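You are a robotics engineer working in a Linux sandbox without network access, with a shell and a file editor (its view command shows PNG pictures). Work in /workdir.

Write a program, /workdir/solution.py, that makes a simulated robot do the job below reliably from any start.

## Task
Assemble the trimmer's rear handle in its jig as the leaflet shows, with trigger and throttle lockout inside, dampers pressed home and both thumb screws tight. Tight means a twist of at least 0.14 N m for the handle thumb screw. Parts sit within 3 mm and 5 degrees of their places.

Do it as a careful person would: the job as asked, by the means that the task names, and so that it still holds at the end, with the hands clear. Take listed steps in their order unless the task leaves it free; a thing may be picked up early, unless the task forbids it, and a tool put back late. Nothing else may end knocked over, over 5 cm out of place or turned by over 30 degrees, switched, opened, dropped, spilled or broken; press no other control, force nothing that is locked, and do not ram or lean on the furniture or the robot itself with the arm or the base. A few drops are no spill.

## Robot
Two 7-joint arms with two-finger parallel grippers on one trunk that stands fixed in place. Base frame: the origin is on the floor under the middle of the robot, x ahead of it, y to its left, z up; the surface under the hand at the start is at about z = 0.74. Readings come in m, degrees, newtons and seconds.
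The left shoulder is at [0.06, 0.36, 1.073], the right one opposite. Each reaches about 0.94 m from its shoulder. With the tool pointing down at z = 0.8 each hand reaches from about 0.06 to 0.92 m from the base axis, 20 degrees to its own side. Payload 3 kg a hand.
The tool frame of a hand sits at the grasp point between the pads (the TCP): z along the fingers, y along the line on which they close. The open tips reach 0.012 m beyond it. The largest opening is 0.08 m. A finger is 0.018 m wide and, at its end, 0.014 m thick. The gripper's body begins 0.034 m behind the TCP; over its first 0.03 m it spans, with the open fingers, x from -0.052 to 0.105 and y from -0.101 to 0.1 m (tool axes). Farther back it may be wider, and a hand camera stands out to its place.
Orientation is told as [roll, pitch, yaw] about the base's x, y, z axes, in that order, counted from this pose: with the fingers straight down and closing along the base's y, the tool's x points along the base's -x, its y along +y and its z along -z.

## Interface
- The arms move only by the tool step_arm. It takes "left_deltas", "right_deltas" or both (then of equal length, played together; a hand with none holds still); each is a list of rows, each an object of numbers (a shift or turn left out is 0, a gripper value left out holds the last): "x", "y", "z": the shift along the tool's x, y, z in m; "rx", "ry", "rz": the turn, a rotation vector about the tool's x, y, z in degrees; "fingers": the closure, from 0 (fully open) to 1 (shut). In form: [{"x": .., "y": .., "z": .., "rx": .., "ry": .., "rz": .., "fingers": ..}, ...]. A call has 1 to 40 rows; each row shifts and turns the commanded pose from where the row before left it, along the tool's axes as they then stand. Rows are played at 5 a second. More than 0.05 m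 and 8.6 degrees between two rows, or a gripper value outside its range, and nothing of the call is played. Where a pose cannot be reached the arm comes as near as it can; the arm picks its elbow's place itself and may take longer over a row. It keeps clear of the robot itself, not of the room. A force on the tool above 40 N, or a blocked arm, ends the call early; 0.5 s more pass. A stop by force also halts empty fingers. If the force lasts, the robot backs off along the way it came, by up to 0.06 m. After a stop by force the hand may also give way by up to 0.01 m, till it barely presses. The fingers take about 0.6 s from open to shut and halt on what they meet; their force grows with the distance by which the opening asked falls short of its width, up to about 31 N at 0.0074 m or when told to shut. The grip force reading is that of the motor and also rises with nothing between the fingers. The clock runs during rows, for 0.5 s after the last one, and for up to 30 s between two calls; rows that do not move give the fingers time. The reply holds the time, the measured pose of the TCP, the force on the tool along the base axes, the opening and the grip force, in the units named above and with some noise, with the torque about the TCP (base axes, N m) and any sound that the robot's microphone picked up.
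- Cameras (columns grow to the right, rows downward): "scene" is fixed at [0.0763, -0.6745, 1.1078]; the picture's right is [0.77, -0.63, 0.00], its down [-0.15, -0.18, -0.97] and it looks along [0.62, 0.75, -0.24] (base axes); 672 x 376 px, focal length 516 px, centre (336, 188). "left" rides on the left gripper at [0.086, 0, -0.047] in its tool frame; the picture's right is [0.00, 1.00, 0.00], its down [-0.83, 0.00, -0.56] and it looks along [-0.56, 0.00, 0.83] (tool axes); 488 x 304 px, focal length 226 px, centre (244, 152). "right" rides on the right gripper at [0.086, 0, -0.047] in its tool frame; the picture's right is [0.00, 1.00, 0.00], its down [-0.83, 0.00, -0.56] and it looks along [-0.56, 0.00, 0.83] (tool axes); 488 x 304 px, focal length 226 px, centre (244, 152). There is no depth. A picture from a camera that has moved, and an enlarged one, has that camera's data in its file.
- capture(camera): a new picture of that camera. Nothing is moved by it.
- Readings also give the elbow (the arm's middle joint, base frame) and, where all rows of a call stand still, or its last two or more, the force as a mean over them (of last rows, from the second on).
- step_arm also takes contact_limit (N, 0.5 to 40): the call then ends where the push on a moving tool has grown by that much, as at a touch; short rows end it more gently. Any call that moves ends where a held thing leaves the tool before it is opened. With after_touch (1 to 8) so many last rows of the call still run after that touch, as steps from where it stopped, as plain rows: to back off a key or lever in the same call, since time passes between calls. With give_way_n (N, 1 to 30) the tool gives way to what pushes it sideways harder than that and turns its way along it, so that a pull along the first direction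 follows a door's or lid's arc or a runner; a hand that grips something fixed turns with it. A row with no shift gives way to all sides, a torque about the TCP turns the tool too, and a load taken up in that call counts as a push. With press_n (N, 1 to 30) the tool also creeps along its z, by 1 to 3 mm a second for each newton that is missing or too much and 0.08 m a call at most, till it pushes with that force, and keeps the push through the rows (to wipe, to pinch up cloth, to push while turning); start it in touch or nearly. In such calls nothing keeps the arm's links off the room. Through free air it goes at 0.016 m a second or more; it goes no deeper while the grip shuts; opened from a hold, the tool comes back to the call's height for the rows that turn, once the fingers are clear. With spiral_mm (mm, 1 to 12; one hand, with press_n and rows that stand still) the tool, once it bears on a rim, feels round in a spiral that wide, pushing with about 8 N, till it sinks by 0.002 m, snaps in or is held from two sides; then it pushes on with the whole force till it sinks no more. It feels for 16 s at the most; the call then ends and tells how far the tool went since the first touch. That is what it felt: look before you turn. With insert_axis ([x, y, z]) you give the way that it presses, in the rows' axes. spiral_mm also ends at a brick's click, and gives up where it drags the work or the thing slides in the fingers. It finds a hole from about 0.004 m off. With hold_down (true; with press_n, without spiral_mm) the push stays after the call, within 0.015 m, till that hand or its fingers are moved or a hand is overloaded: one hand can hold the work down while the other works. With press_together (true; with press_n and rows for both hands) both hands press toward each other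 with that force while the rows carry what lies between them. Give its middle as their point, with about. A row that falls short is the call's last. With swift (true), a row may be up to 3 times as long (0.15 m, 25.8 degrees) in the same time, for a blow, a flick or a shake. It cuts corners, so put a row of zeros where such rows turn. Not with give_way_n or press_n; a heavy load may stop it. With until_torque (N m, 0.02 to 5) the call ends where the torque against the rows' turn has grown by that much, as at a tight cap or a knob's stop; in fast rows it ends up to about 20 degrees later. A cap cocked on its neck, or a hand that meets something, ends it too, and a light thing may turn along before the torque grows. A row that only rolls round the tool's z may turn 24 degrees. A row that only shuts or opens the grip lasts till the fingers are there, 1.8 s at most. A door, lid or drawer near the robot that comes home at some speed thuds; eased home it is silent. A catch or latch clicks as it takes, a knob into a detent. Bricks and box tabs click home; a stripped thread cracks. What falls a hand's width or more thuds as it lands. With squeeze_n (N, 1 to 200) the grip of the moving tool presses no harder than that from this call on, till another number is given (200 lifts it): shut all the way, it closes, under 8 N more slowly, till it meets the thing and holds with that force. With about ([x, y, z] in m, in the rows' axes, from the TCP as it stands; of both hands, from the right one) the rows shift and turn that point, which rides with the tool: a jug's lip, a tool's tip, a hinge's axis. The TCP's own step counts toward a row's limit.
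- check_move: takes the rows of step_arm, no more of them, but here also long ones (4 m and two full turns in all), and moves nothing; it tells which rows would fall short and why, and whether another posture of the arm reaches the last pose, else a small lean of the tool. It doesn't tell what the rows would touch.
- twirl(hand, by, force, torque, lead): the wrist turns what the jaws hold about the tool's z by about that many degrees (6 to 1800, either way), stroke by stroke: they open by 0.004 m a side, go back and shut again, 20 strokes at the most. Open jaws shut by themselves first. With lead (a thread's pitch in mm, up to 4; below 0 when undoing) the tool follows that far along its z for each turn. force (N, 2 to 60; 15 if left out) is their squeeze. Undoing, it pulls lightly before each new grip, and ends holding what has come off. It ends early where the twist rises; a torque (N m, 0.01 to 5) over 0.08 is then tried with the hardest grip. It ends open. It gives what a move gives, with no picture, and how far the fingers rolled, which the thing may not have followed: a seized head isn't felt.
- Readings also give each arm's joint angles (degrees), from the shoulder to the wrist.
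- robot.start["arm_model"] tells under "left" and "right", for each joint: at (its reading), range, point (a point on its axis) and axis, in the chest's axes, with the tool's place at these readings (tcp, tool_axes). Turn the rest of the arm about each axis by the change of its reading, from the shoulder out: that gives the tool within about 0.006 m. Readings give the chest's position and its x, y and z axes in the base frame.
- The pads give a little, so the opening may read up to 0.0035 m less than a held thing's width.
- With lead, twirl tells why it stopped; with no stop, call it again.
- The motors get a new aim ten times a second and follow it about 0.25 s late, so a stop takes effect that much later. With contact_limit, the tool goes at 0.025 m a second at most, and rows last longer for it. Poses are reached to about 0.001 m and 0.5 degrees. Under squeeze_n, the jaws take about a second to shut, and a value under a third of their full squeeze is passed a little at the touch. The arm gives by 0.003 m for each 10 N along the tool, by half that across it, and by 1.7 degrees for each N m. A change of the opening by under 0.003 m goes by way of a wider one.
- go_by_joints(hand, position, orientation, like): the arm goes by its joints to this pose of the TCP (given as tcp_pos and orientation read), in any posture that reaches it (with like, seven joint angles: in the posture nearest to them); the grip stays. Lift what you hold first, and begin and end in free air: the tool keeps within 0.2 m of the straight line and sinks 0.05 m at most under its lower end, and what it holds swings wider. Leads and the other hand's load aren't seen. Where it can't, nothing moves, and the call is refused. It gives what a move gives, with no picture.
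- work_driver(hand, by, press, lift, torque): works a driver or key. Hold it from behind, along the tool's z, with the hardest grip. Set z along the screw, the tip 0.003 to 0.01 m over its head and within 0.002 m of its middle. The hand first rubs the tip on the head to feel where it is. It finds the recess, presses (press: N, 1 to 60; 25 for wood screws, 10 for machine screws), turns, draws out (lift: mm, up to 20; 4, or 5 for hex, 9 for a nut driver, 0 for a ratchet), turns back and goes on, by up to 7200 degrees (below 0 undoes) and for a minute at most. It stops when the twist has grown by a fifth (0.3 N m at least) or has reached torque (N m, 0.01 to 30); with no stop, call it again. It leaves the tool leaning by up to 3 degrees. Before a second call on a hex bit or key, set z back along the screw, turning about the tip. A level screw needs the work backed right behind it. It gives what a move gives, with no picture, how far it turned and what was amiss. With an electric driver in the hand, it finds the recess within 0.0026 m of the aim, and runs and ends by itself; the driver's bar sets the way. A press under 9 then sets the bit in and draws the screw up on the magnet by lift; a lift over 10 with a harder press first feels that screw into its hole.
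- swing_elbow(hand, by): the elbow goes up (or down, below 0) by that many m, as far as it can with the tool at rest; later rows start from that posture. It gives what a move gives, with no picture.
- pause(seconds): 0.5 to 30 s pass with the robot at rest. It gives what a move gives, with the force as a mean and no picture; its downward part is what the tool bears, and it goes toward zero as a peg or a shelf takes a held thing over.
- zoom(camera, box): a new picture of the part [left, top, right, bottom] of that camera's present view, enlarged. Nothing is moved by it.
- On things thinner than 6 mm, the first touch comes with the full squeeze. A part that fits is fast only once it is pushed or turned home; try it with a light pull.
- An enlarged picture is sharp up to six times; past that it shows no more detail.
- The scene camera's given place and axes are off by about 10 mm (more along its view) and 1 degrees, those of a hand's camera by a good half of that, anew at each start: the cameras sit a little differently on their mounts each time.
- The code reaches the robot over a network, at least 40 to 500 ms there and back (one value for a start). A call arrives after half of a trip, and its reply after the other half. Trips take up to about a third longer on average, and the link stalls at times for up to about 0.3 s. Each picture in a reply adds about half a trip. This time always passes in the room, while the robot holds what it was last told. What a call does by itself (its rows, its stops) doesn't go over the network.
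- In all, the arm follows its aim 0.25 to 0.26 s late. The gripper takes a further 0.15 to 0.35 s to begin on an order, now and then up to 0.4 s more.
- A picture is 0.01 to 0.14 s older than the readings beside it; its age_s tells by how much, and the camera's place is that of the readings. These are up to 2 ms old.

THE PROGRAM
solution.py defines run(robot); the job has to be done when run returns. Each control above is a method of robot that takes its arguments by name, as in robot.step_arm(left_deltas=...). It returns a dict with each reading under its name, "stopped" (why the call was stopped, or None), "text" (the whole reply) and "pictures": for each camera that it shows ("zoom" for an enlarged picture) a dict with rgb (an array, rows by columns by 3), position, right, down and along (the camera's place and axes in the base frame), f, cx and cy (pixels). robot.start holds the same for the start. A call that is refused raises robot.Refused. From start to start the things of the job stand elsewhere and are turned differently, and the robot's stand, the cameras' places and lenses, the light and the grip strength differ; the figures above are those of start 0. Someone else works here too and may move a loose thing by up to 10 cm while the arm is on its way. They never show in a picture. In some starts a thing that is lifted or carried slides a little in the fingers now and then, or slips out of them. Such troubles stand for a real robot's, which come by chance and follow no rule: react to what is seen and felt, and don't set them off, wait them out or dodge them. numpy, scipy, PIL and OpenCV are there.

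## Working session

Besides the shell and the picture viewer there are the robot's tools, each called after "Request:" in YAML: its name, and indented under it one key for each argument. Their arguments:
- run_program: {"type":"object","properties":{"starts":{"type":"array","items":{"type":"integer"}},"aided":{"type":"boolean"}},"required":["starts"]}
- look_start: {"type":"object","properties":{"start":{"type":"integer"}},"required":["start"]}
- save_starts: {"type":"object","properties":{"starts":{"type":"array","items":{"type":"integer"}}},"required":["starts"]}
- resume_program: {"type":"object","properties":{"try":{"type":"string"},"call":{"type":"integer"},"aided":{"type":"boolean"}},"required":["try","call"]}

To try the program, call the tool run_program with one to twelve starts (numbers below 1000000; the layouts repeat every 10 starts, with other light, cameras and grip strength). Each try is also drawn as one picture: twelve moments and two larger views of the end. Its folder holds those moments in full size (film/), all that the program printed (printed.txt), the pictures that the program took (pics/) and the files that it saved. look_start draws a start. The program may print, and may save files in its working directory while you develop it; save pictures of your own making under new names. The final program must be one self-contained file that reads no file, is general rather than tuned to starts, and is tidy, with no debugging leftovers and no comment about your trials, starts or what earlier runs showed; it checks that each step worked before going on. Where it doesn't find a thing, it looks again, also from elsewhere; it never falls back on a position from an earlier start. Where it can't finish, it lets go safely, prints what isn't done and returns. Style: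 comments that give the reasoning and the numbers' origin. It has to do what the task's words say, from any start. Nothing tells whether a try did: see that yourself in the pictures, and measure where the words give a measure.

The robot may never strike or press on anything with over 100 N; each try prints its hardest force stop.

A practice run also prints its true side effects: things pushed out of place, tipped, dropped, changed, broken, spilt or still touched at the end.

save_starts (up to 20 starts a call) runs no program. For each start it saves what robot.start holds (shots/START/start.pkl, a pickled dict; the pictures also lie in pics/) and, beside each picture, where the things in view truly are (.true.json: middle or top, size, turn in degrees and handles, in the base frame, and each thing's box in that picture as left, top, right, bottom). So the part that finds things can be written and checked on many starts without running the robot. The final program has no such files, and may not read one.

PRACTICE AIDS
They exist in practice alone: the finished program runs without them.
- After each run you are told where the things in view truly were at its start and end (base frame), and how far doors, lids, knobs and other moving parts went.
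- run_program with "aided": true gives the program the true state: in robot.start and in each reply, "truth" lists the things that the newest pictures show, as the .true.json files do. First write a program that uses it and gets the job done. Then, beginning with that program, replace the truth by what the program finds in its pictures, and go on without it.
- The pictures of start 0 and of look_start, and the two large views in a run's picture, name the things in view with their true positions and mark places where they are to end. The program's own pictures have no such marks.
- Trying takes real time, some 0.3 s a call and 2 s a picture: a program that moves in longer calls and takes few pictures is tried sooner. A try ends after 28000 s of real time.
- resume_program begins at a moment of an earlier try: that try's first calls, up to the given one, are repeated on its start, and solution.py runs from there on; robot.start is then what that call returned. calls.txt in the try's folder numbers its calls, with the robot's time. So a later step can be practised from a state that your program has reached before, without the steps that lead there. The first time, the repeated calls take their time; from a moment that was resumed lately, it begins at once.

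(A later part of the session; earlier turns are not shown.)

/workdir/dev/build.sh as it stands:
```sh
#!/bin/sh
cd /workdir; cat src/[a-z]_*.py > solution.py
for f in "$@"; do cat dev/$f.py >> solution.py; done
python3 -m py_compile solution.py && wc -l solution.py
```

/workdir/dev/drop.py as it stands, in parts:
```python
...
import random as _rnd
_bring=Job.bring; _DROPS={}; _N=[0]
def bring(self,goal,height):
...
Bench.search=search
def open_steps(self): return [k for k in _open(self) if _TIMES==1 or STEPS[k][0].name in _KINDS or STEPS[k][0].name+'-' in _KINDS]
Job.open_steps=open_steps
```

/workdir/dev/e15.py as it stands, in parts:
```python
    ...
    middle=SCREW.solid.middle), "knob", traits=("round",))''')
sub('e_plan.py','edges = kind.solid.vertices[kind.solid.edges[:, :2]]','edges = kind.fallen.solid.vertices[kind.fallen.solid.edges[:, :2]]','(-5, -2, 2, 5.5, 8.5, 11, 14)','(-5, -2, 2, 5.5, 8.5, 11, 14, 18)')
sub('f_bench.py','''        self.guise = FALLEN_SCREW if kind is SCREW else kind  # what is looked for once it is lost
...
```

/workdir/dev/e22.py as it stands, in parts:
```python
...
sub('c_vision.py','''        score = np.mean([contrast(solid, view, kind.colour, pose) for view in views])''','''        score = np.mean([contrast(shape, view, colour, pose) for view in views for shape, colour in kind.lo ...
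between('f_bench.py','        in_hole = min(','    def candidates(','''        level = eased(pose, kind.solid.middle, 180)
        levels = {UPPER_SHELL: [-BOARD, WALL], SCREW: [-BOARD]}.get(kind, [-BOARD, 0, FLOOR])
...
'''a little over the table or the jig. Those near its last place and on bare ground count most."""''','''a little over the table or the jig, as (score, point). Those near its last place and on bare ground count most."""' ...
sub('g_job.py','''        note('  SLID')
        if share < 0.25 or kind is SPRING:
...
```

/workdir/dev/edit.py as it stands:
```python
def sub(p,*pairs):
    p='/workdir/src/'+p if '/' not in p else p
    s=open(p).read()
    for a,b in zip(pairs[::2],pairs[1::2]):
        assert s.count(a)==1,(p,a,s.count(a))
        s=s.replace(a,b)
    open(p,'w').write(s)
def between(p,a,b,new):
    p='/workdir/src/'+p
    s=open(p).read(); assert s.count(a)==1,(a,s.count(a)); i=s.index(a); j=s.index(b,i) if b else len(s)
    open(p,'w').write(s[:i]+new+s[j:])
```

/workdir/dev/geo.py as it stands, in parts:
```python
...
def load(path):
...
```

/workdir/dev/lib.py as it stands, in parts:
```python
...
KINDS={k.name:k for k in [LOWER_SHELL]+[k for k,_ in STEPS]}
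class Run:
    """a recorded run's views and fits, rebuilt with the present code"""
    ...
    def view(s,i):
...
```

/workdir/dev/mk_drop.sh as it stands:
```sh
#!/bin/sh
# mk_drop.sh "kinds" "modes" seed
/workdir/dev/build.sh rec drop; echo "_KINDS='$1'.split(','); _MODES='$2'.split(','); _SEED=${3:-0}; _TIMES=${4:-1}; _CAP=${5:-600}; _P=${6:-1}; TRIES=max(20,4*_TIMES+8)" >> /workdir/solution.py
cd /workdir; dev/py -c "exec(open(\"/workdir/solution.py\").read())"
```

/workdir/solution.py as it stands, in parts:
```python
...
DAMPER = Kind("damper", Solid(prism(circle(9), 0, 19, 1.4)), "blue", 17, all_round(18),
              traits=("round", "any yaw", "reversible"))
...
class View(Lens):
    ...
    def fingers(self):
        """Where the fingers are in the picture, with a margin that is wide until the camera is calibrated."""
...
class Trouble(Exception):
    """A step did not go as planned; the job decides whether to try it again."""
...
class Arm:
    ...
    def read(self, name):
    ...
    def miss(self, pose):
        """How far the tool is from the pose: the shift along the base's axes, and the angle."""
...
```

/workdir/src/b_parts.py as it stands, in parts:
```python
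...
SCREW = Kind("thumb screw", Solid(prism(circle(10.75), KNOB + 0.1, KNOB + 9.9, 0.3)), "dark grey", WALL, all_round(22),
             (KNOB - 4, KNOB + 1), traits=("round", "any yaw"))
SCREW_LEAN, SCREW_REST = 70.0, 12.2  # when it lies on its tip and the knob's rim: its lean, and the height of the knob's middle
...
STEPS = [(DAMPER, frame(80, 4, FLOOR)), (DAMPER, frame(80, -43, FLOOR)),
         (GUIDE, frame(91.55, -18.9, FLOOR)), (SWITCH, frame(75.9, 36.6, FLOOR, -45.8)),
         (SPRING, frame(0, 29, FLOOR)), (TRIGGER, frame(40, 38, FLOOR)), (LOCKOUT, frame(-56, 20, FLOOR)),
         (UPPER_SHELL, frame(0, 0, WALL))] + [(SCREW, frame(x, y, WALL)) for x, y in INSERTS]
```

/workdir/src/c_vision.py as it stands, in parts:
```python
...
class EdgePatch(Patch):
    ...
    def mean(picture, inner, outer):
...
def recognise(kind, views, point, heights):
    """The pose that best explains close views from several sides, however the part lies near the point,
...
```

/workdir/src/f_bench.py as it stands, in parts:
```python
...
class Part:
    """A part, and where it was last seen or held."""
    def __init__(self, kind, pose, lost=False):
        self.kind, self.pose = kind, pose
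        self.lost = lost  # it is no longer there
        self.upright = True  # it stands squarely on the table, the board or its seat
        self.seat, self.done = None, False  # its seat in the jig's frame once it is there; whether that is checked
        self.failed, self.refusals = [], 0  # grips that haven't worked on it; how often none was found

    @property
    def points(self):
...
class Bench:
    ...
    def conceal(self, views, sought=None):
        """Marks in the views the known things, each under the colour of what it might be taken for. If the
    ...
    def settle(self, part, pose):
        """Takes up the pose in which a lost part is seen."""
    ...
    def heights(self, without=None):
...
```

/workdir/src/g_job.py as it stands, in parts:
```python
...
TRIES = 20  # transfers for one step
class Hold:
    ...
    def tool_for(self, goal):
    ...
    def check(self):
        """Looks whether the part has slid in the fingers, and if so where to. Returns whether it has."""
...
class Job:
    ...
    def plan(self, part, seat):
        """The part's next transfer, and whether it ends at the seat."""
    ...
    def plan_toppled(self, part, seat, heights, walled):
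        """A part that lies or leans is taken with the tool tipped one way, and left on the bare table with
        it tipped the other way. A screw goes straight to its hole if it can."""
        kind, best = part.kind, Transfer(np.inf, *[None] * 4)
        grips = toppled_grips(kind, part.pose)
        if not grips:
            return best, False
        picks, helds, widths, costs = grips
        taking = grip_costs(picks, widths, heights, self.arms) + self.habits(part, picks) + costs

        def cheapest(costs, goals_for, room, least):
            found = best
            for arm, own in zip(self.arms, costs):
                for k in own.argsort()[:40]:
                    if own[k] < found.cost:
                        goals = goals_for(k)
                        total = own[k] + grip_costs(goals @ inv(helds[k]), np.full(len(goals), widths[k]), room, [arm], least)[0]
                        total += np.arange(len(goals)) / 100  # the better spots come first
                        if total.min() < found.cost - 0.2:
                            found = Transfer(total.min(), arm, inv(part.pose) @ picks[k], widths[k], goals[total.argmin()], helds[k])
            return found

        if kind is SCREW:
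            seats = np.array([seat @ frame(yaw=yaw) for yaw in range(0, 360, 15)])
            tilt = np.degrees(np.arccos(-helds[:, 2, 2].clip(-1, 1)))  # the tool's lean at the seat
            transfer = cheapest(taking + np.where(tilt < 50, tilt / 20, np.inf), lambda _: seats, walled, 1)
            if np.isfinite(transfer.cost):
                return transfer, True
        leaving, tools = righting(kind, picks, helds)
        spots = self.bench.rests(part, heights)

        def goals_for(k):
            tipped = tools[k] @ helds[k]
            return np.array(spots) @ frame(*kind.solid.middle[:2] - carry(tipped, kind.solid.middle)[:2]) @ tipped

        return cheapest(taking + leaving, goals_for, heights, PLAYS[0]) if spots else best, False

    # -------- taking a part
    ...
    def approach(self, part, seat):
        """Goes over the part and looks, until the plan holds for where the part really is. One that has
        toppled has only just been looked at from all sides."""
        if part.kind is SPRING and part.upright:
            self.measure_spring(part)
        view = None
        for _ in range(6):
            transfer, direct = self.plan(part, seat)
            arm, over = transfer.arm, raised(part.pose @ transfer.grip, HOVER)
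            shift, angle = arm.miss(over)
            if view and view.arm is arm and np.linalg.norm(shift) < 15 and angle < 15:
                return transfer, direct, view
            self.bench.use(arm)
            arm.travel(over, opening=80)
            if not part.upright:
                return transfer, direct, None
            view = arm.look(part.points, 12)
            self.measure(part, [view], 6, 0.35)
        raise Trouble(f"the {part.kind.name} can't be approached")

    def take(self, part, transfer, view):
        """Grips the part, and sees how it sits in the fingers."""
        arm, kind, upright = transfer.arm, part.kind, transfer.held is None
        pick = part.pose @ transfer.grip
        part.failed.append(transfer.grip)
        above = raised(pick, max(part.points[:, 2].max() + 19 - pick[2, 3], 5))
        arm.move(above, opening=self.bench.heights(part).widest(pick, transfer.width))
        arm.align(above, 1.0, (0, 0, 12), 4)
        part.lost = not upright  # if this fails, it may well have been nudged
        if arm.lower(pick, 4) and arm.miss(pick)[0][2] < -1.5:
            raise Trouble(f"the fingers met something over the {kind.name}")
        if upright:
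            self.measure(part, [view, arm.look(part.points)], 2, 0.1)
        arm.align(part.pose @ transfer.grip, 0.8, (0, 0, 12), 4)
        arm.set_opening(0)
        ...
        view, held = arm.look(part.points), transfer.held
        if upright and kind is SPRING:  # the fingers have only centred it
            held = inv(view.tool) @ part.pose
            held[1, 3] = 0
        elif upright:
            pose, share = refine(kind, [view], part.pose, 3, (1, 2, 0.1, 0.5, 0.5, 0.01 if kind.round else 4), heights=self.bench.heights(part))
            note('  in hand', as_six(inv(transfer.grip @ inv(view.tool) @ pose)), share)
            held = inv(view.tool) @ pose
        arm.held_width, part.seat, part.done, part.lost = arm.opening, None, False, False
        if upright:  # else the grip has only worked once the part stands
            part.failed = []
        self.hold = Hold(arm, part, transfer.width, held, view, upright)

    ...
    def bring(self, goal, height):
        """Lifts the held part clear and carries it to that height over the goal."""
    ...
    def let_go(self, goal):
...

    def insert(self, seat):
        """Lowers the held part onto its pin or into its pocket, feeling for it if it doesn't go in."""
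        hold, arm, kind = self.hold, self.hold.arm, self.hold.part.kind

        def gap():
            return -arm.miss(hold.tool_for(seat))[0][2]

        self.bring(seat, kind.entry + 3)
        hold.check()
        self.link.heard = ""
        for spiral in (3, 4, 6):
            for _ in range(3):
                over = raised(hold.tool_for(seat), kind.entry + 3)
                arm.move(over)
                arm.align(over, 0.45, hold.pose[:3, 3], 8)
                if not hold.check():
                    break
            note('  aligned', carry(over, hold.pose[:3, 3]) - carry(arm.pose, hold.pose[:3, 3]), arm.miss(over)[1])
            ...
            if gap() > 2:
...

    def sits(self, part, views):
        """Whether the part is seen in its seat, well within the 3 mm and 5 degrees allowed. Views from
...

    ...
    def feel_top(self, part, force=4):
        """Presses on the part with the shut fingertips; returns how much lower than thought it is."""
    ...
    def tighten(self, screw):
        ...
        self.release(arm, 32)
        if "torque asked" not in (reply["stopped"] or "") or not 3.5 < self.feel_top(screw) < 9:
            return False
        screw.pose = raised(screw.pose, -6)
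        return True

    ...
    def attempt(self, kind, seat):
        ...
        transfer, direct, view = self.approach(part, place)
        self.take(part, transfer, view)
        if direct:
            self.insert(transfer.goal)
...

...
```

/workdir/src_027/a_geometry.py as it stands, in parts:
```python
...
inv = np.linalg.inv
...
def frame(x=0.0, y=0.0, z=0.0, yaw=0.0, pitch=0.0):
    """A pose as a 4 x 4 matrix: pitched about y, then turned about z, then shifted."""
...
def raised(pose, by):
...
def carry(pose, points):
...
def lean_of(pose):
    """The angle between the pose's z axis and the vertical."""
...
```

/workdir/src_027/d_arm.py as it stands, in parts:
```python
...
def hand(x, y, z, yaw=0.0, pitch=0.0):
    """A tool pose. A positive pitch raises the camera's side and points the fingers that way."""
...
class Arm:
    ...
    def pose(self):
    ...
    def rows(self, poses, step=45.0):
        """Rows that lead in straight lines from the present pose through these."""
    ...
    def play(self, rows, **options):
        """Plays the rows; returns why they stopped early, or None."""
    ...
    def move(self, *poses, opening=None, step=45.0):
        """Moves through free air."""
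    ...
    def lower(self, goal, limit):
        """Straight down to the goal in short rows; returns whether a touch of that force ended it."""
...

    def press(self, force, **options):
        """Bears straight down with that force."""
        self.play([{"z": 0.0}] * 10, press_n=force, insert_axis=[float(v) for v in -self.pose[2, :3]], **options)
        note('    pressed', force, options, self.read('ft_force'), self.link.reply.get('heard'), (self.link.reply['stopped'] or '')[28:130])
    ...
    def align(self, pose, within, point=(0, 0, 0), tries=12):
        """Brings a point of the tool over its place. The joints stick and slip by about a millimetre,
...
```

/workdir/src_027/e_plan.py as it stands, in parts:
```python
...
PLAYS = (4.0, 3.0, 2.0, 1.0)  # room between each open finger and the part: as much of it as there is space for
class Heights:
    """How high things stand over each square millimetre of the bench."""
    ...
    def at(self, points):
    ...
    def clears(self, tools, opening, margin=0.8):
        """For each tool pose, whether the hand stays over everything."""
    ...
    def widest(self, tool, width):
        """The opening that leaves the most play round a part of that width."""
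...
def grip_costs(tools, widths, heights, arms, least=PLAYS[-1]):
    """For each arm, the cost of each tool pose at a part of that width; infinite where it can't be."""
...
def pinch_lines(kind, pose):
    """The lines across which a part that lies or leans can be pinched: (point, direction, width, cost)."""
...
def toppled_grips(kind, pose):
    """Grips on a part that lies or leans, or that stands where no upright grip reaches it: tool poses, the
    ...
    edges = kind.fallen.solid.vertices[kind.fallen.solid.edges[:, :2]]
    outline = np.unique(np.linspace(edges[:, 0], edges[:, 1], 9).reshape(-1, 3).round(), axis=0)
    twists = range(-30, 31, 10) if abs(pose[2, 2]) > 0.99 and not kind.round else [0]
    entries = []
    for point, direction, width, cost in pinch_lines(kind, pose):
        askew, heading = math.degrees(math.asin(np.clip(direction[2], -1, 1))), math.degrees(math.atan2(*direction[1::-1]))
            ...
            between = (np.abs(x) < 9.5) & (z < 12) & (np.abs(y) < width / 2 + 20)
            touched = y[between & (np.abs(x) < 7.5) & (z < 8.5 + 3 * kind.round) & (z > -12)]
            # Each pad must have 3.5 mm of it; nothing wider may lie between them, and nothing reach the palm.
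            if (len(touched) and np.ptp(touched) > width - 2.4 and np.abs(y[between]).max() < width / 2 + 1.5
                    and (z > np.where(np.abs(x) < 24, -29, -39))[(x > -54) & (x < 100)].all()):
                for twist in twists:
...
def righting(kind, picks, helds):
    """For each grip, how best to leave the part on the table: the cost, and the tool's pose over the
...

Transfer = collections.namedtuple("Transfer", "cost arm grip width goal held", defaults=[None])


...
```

```bash
cd /workdir/dev; cat > e23.py <<'E'
from edit import *
sub('e_plan.py','''.reshape(-1, 3).round(), axis=0)''','''.reshape(-1, 3).round(1), axis=0)''',
'''            touched = y[between & (np.abs(x) < 7.5) & (z < 8.5 + 3 * kind.round) & (z > -12)]
            # Each pad must have 3.5 mm of it; nothing wider may lie between them, and nothing reach the palm.
            if (len(touched) and np.ptp(touched) > width - 2.4 and np.abs(y[between]).max() < width / 2 + 1.5
''','''            touched = y[between & (np.abs(x) < 7.5) & (z < reach) & (z > -12)]
            # Nothing wider may lie between the fingers, and nothing reach the palm.
            if (len(touched) and np.ptp(touched) > width - slack and np.abs(y[between]).max() < width / 2 + 1.5
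''',
'''    entries = []
    for point, direction, width, cost in pinch_lines(kind, pose):''','''    # Each pad must have 3.5 mm of a flat side. A round part shoots away unless it is pinched at its widest.
    reach, slack = (10, 0.8) if kind.round else (8.5, 2.4)
    entries = []
    for point, direction, width, cost in pinch_lines(kind, pose):''',
'''Transfer = collections''','''def presses(top):
    """Tool poses that set the shut fingertips, whose flat end measures 11 by 28 mm, on that point, and
    their costs. A leaning finger touches with its edge."""
    options = [(yaw, pitch, x, y) for yaw in range(0, 360, 15) for y in (0, -9, 9)
               for pitch, x in ((0, 0), (0, -3.5), (0, 3.5), (15, 5.5))]
    return (np.array([hand(*top, yaw, pitch) @ frame(x, y, -12) for yaw, pitch, x, y in options]),
            np.array([abs(x) / 2 + abs(y) / 6 for _, _, x, y in options]))


Transfer = collections''')
sub('f_bench.py','''        self.failed, self.refusals = [], 0  # grips that haven't worked on it; how often none was found
''','''        self.failed, self.refusals = [], 0  # grips that haven't worked on it; how often none was found
        self.misses, self.drags = 0, []  # grips that have missed it where it is; the places it was to be dragged to
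''')
sub('g_job.py','''        if kind is SCREW:
            seats =''','''        leaving, tools = righting(kind, picks, helds)
        bar = (taking + leaving).min() + 12 * part.misses - 25  # dragging is for when grips are very poor, or have missed
        if bar > (costs + leaving).min():
            best = self.plan_drag(part, heights, picks, widths, costs + leaving)
            if best.cost < bar:
                return best, False
        if kind is SCREW and min(lean_of(part.pose), abs(lean_of(part.pose) - SCREW_LEAN)) < 0.01:
            seats =''',
'''A screw goes straight to its hole if it can."""
        kind, best = part.kind, Transfer(np.inf, *[None] * 4)
        grips = toppled_grips(kind, part.pose)
        if not grips:
            return best, False''','''A screw whose lean is sure goes straight to its hole if it can."""
        kind, grips = part.kind, toppled_grips(part.kind, part.pose)
        if not grips:
            return NO_WAY, False''',
'''            found = best
''','''            found = NO_WAY
''',
'''            best = self.plan_drag(part, heights, picks, widths, costs + leaving)
            if best.cost < bar:
                return best, False''','''            transfer = self.plan_drag(part, heights, picks, widths, costs + leaving)
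            if transfer.cost < bar:
                return transfer, False''',
'''                return transfer, True
        leaving, tools = righting(kind, picks, helds)
''','''                return transfer, True
''',
'''        return cheapest(taking + leaving, goals_for, heights, PLAYS[0]) if spots else best, False
''','''        return cheapest(taking + leaving, goals_for, heights, PLAYS[0]) if spots else NO_WAY, False

    def plan_drag(self, part, heights, picks, widths, costs):
        """Where the fingers don't fit round a part, their tips can still press on it and drag it to where
        they do. This is a transfer of no width, which costs what the best of these grips will cost there."""
        best, points = NO_WAY, part.points
        tools, pressing = presses(points[points[:, 2] > points[:, 2].max() - 0.7].mean(0))
        pressing = pressing + grip_costs(tools, np.zeros(len(tools)), Heights(), self.arms)
        core = raised(frame(*part.middle / 2), 1) @ np.diag([0.5, 0.5, 0.5, 1])  # its rim may scrape along a wall
        core = carry(core, points)
        for heading in range(0, 360, 20):
            free = np.ones(len(tools), bool)
            for length in range(0, 25, 3):
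                shift = frame(*length * frame(yaw=heading)[:3, 0])
                free[free] = heights.clears(raised(shift @ tools[free], 0.4), 0)
                if not free.any() or (heights.at(carry(shift, core)) > core[:, 2]).any():
                    break
                if length and length % 6 == 0:
                    again = sum(np.linalg.norm(carry(shift, part.middle) - tried) < 8 for tried in part.drags)
                    there = (grip_costs(shift @ picks, widths, heights, self.arms) + costs).min()
                    total = np.where(free, pressing, np.inf) + there + length / 6 + 8 * again
                    a, k = np.unravel_index(total.argmin(), total.shape)
                    if total[a, k] < best.cost:
                        best = Transfer(total[a, k], self.arms[a], inv(part.pose) @ tools[k], 0, shift @ part.pose)
        return best
''',
'''    def take(self, part, transfer, view):''','''    def drag(self, part, transfer):
        """A push of 3 N makes the pads' rubber take the part along, and moves nothing else."""
        arm, touch = transfer.arm, part.pose @ transfer.grip
        part.drags.append(carry(transfer.goal, part.kind.solid.middle))
        part.lost, part.misses, self.shaken = True, 0, True
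        arm.move(raised(touch, 12), opening=0)
        arm.align(raised(touch, 12), 1.0, (0, 0, 12), 4)
        if arm.lower(raised(touch, -4), 2):
            arm.press(3)
            arm.press(3, arm.rows([transfer.goal @ inv(part.pose) @ arm.pose], 1.5), contact_limit=10)
        arm.move(raised(arm.pose, 30))

    def take(self, part, transfer, view):''',
'''        part.failed.append(transfer.grip)
''','''        part.failed.append(transfer.grip)
        part.misses += 1
''',
'''        arm.held_width, part.seat, part.done, part.lost = arm.opening, None, False, False
''','''        arm.held_width, part.seat, part.done, part.lost = arm.opening, None, False, False
        part.misses, part.drags = 0, []
''',
'''        self.take(part, transfer, view)
''','''        if not transfer.width:
            self.drag(part, transfer)
            return
        self.take(part, transfer, view)
''',
'''            if not part.upright:
                return transfer, direct, None''','''            if not part.upright or not transfer.width:
                return transfer, direct, None''')
sub('g_job.py','''        core = raised(frame(*part.middle / 2), 1) @ np.diag([0.5, 0.5, 0.5, 1])  # its rim may scrape along a wall
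        core = carry(core, points)
''','''        core = (points + part.middle) / 2  # its rim may scrape along a wall
''')
sub('e_plan.py','''"cost arm grip width goal held", defaults=[None])
''','''"cost arm grip width goal held", defaults=[None] * 5)
NO_WAY = Transfer(np.inf)
''')
sub('d_arm.py','''    def press(self, force, **options):
        """Bears straight down with that force."""
        self.play([{"z": 0.0}] * 10, press_n=force,''','''    def press(self, force, rows=({"z": 0.0},) * 10, **options):
        """Bears straight down with that force."""
        self.play(list(rows), press_n=force,''')
E
./py e23.py
cat > t50.py <<'E'
# t50.py RUN call : settle and plan from a recorded recognise
from lib import *
def note(*a): print(' '.join(str(np.round(x,1)) if not isinstance(x,(str,bool)) else str(x) for x in a))
def setup(run,call,again=False):
    r=Run(run); b=r.job.bench; b.others,b.bare=r.meta['others'],r.meta['bare']
    for a in r.job.arms: a.room=Heights(b.others)
    f=[f for f in r.fits if f[6]=='recognise' and r.meta['views'][f[1][-1]][1][-1]<=call][-1]
    b.parts=[Part(KINDS[n],q,l) for n,q,l in f[4]['parts']]
    part=[q for q in b.parts if q.lost and q.kind.name==f[0]][0]
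    p=f[5][0]; r.view(f[1][0])
    if again: s,p=recognise(part.kind.fallen,b.conceal([r.view(v) for v in f[1]],part.kind),f[2],b.heights())
    b.settle(part,p); return r,b,part
if __name__=='__main__':
  for a in sys.argv[1:]:
    run,call,*more=a.split(':'); print('==',a)
    r,b,part=setup(run,int(call),'shell' in more); part.misses=int('miss' in more); t=time.time()
    try:
        T,d=r.job.plan(part,b.jig@[s for k,s in STEPS if k is part.kind][0])
        if not T.width: print('   drag by',(T.goal[:3,3]-part.pose[:3,3]).round())
    except Trouble as e: print(e)
    print('   ',round(time.time()-t,1),'s')
E
./py t50.py 027_start20:345 027_start21:480 027_start26:299 027_start28:263 027_start28:263:miss 027_start27:594 027_start27:627 027_start27:696 027_start27:753 027_start23:280 027_start22:698:shell 027_start23:814:shell 027_start21:140; cat /tmp/bash_jobs.1000/551d5c12bf3d/stdout
```

```text
== 027_start20:345
  settled return spring False [800.67136553   6.92136553 762.60077893] 90.00243130383056 1.2063863277261362
plan return spring right via [811.  -2.] lean 90 cost 30.61613805047002 pitch 15.000000000000002 15.000000000000002 yaw -179.89251054945433 grip [-17.87665875  -1.71414363  10.51803581] 0
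   drag by [12.  0.  0.]
    4.2 s
== 027_start21:480
  settled return spring False [790.40726895  29.14317236 762.3277001 ] 88.00162502157575 1.0350208004155093
plan return spring left via [811.  46.] lean 88 cost 24.98531270955766 pitch 14.999999999999998 14.999999999999998 yaw -172.10709713146758 grip [-17.92372954   2.15705392  13.95095004] 0
   drag by [23.  8.  0.]
    5.6 s
== 027_start26:299
  settled return spring False [ 803.82863447 -184.92136553  762.48708443] 90.0 1.0854621092419166
plan return spring right via [ 807. -164.] lean 90 cost 23.3963291828231 pitch 2.0824349550078727e-31 2.0824349550078727e-31 yaw 180.0 grip [-16.86509135   8.83464465  10.81728096] 0
   drag by [12. 21.  0.]
    6.5 s
== 027_start28:263
  settled return spring False [ 773.57863447 -135.5         758.04553205] 88.00000000000001 -3.3500000000000227
plan return spring right via [ 754. -131.] lean 88 cost 21.54617031997983 pitch 4.1092257644358797e-17 4.1092257644358797e-17 yaw 0.4250190014249918 grip [-16.93095335   0.          13.38243032] 0
   drag by [-14.  12.   0.]
    7.1 s
== 027_start28:263:miss
  settled return spring False [ 773.57863447 -135.5         758.04553205] 88.00000000000001 -3.3500000000000227
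plan return spring right via [ 754. -131.] lean 88 cost 21.54617031997983 pitch 4.1092257644358797e-17 4.1092257644358797e-17 yaw 0.4250190014249918 grip [-16.93095335   0.          13.38243032] 0
   drag by [-14.  12.   0.]
    7.1 s
== 027_start27:594
  settled thumb screw False [ 683.         -104.5         757.30278579] 177.1715728752538 -12.0
plan thumb screw right via [675. -16.] lean 92 cost 24.582037651272444 pitch 54.0 -36.0 yaw 179.93015852558682 grip [11.03220327  0.28712941 20.38559069] 22.0
    5.4 s
== 027_start27:627
  settled thumb screw False [699.94853843 -25.89419312 752.50280762] 70.00000000000001 -17.24999320598306
plan thumb screw right direct cost 11.814509181801508 pitch -24.0 46.000000000000014 yaw 179.4711689289856 grip [-3.95620038  0.03651615 32.82062104] 22.0
    0.7 s
== 027_start27:696
  settled thumb screw False [729.9406174   17.71941563 752.50280762] 70.0 -16.750010375017382
plan thumb screw right via [676. -16.] lean 70 cost 1.3103227442599241 pitch -2.7204553662924004e-15 1.4650264606160756e-15 yaw 2.510838830727844 grip [-1.87758094 -0.08233282 29.68404029] 22.0
    0.8 s
== 027_start27:753
  settled thumb screw False [ 648.6360056  -109.27269253  744.55277907] 180.0 33.24999327233627
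plan thumb screw right via [685.  -5.] lean 90 cost 39.05301017545794 pitch -29.999999999999996 59.99999999999999 yaw -45.0 grip [ 7.39923721 -7.39923721 18.87564435] 22.0
    6.0 s
== 027_start23:280
  settled return spring False [ 890.07863447 -106.17136553  744.45428939] 86.00325479973296 -4.942083299954561
plan return spring right via [ 703. -352.] lean 158 cost 29.51483257079244 pitch 36.00000000000001 -36.0 yaw 179.86014678332347 grip [-11.87221652   0.02897894   1.68045586] 10.5
    0.7 s
== 027_start22:698:shell
  settled upper shell False [ 819.02629697 -191.03751366  780.75478043] 3.6941582115656786 7.258291937242461
plan upper shell right via [697.  45.] lean 4 cost 1.061113515009645 pitch 1.4207091224503394e-17 -7.757196621904661e-16 yaw -179.9672952842663 grip [  0.12761319 -49.98210971   8.99584439] 24.0
    10.7 s
== 027_start23:814:shell
  settled upper shell False [ 761.75865916 -156.49016642  780.40441983] 6.1356630023479415 7.108047135334459
plan upper shell right via [700. 105.] lean 6 cost 2.2555247685897264 pitch 6.0 1.0002717141123712e-15 yaw -179.99014077104792 grip [ -0.56619922 -49.41542887  12.43945724] 27.0
    12.1 s
== 027_start21:140
  settled damper False [658.64091848  77.3630033  749.07392509] 89.74353079799346 -0.6187542097516143
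plan damper right via [708. 169.] lean 12 cost 16.15914628727883 pitch 48.00000000000001 -29.999999999999993 yaw 8.163994983382617 grip [-10.2038341   -1.46385025  15.0442684 ] 18.0
    1.3 s
```

```bash
cd /workdir/dev; cat > e24.py <<'E'
from edit import *
between('g_job.py','    def insert(self, seat):','    def sits(','''    def hover(self, seat):
        """Brings the held part squarely over its seat, allowing for any slide in the fingers."""
        hold, arm = self.hold, self.hold.arm
        for _ in range(3):
            over = raised(hold.tool_for(seat), hold.part.kind.entry + 3)
            arm.move(over)
            arm.align(over, 0.45, hold.pose[:3, 3], 8)
            if not hold.check():
                break
        note('  aligned', carry(over, hold.pose[:3, 3]) - carry(arm.pose, hold.pose[:3, 3]), arm.miss(over)[1])

    def insert(self, seat):
        """Lowers the held part onto its pin or into its pocket, feeling for it if it doesn't go in. A spiral
        would swing a screw in the fingers, so that is set down again a little to either side instead. It is
        let go just short of its nut, which would otherwise jerk the shells into line and the spring out of it."""
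        hold, arm, kind = self.hold, self.hold.arm, self.hold.part.kind
        short = 3 if kind is SCREW else 0

        def gap():
            return -arm.miss(hold.tool_for(seat))[0][2]

        self.bring(seat, kind.entry + 3)
        hold.check()
        self.link.heard = ""
        for spiral, aside in ((3, 0), (4, 2.5), (6, -2.5)):
            aim = frame(*aside * np.cross(arm.pose[:3, 1], (0, 0, 1))) @ seat if kind is SCREW else seat
            self.hover(aim)
            arm.lower(raised(hold.tool_for(aim), short or -2), 3 if kind is SCREW else 5)
            if kind is DAMPER and 1.5 < gap() < kind.entry - 4:  # on its pin, and not yet over the catch
                arm.press(12)
            if kind is not SCREW and gap() > 2:
                arm.press(12, spiral_mm=spiral)
            note('  gap', gap(), arm.miss(hold.tool_for(seat))[0])
            if gap() < short + 3 or "snap" in self.link.heard:
                self.let_go(seat)
                return
            arm.move(raised(arm.pose, kind.entry + 3 - gap()), step=6)
        raise Trouble(f"the {kind.name} doesn't go in")

''')
sub('g_job.py','''        if "torque asked" not in (reply["stopped"] or "") or not 3.5 < self.feel_top(screw) < 9:
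            return False
''','''        if "torque asked" not in (reply["stopped"] or "") or not 3.5 < self.feel_top(screw) < 9:
            screw.lost = bool(reply["stopped"])  # one that has only spun is put in again
            return False
''')
s=open('drop.py').read()
s=s.replace("_bring=Job.bring;","""_ji2=Job.__init__
def _jinit2(s,robot):
    global _KINDS,_MODES,_TIMES,_P,TRIES
    _ji2(s,robot)
    k,m,_TIMES,_P=_CONFIGS[_rnd.Random(int(1e4*robot.start['left_tcp_pos'][0])+_SEED).randrange(len(_CONFIGS))]
    _KINDS,_MODES=k.split(','),m.split(','); TRIES=max(20,6*_TIMES+8); note('CONFIG',k,m,_TIMES,_P)
Job.__init__=_jinit2
_bring=Job.bring;""")
s=s.replace("if _TIMES==1 or STEPS","if _KINDS==['all'] or STEPS")
open('drop.py','w').write(s)
open('mk_drop.sh','w').write('''#!/bin/sh
# mk_drop.sh "[(kinds,modes,times,prob),...]" seed cap
/workdir/dev/build.sh rec drop; echo "_CONFIGS=$1; _SEED=${2:-0}; _CAP=${3:-600}" >> /workdir/solution.py
cd /workdir; dev/py -c "exec(open(\\"/workdir/solution.py\\").read())"
''')
E
./py e24.py; cat /tmp/bash_jobs.1000/551d5c12bf3d/stdout; ps aux | grep t49 | head -1; ./py - <<'E'
import pickle,glob,random
for f in sorted(glob.glob('/workdir/shots/*/start.pkl'))[:25]:
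    s=pickle.load(open(f,'rb')); print(f.split('/')[-2], s['left_tcp_pos'],end='; ')
E
```

```text
0 [0.5656, 0.2594, 1.0769]; 1 [0.5123, 0.25, 1.0113]; 10 [0.5705, 0.1746, 1.0041]; 11 [0.5595, 0.2085, 1.0446]; 12 [0.6067, 0.1797, 1.0121]; 13 [0.6715, 0.1689, 1.0262]; 14 [0.623, 0.2119, 1.0564]; 15 [0.533, 0.1287, 1.0778]; 16 [0.668, 0.1398, 1.0027]; 17 [0.4798, 0.0704, 1.0199]; 18 [0.638, 0.1879, 1.0681]; 19 [0.5217, 0.1057, 1.0179]; 2 [0.6371, 0.1371, 1.0116]; 3 [0.5126, 0.1138, 1.0323]; 4 [0.5427, 0.1154, 1.0134]; 5 [0.4984, 0.1634, 1.0861]; 6 [0.4823, 0.0539, 1.0061]; 7 [0.4068, 0.0554, 1.0681]; 8 [0.5448, 0.114, 1.0638]; 9 [0.5719, 0.0974, 1.0658]; 
```

```bash
kill -- -$(cat /tmp/bash_jobs.1000/551d5c12bf3d/pid); cd /workdir; dev/mk_drop.sh "[('return spring','seat',3,1),('return spring,cable guide,stop switch','seat',1,1),('return spring-,upper shell,thumb screw','way,seat',1,1),('thumb screw,upper shell-,return spring-','way,way,seat',2,1)]" 1 600
```

```text
2186 solution.py
```

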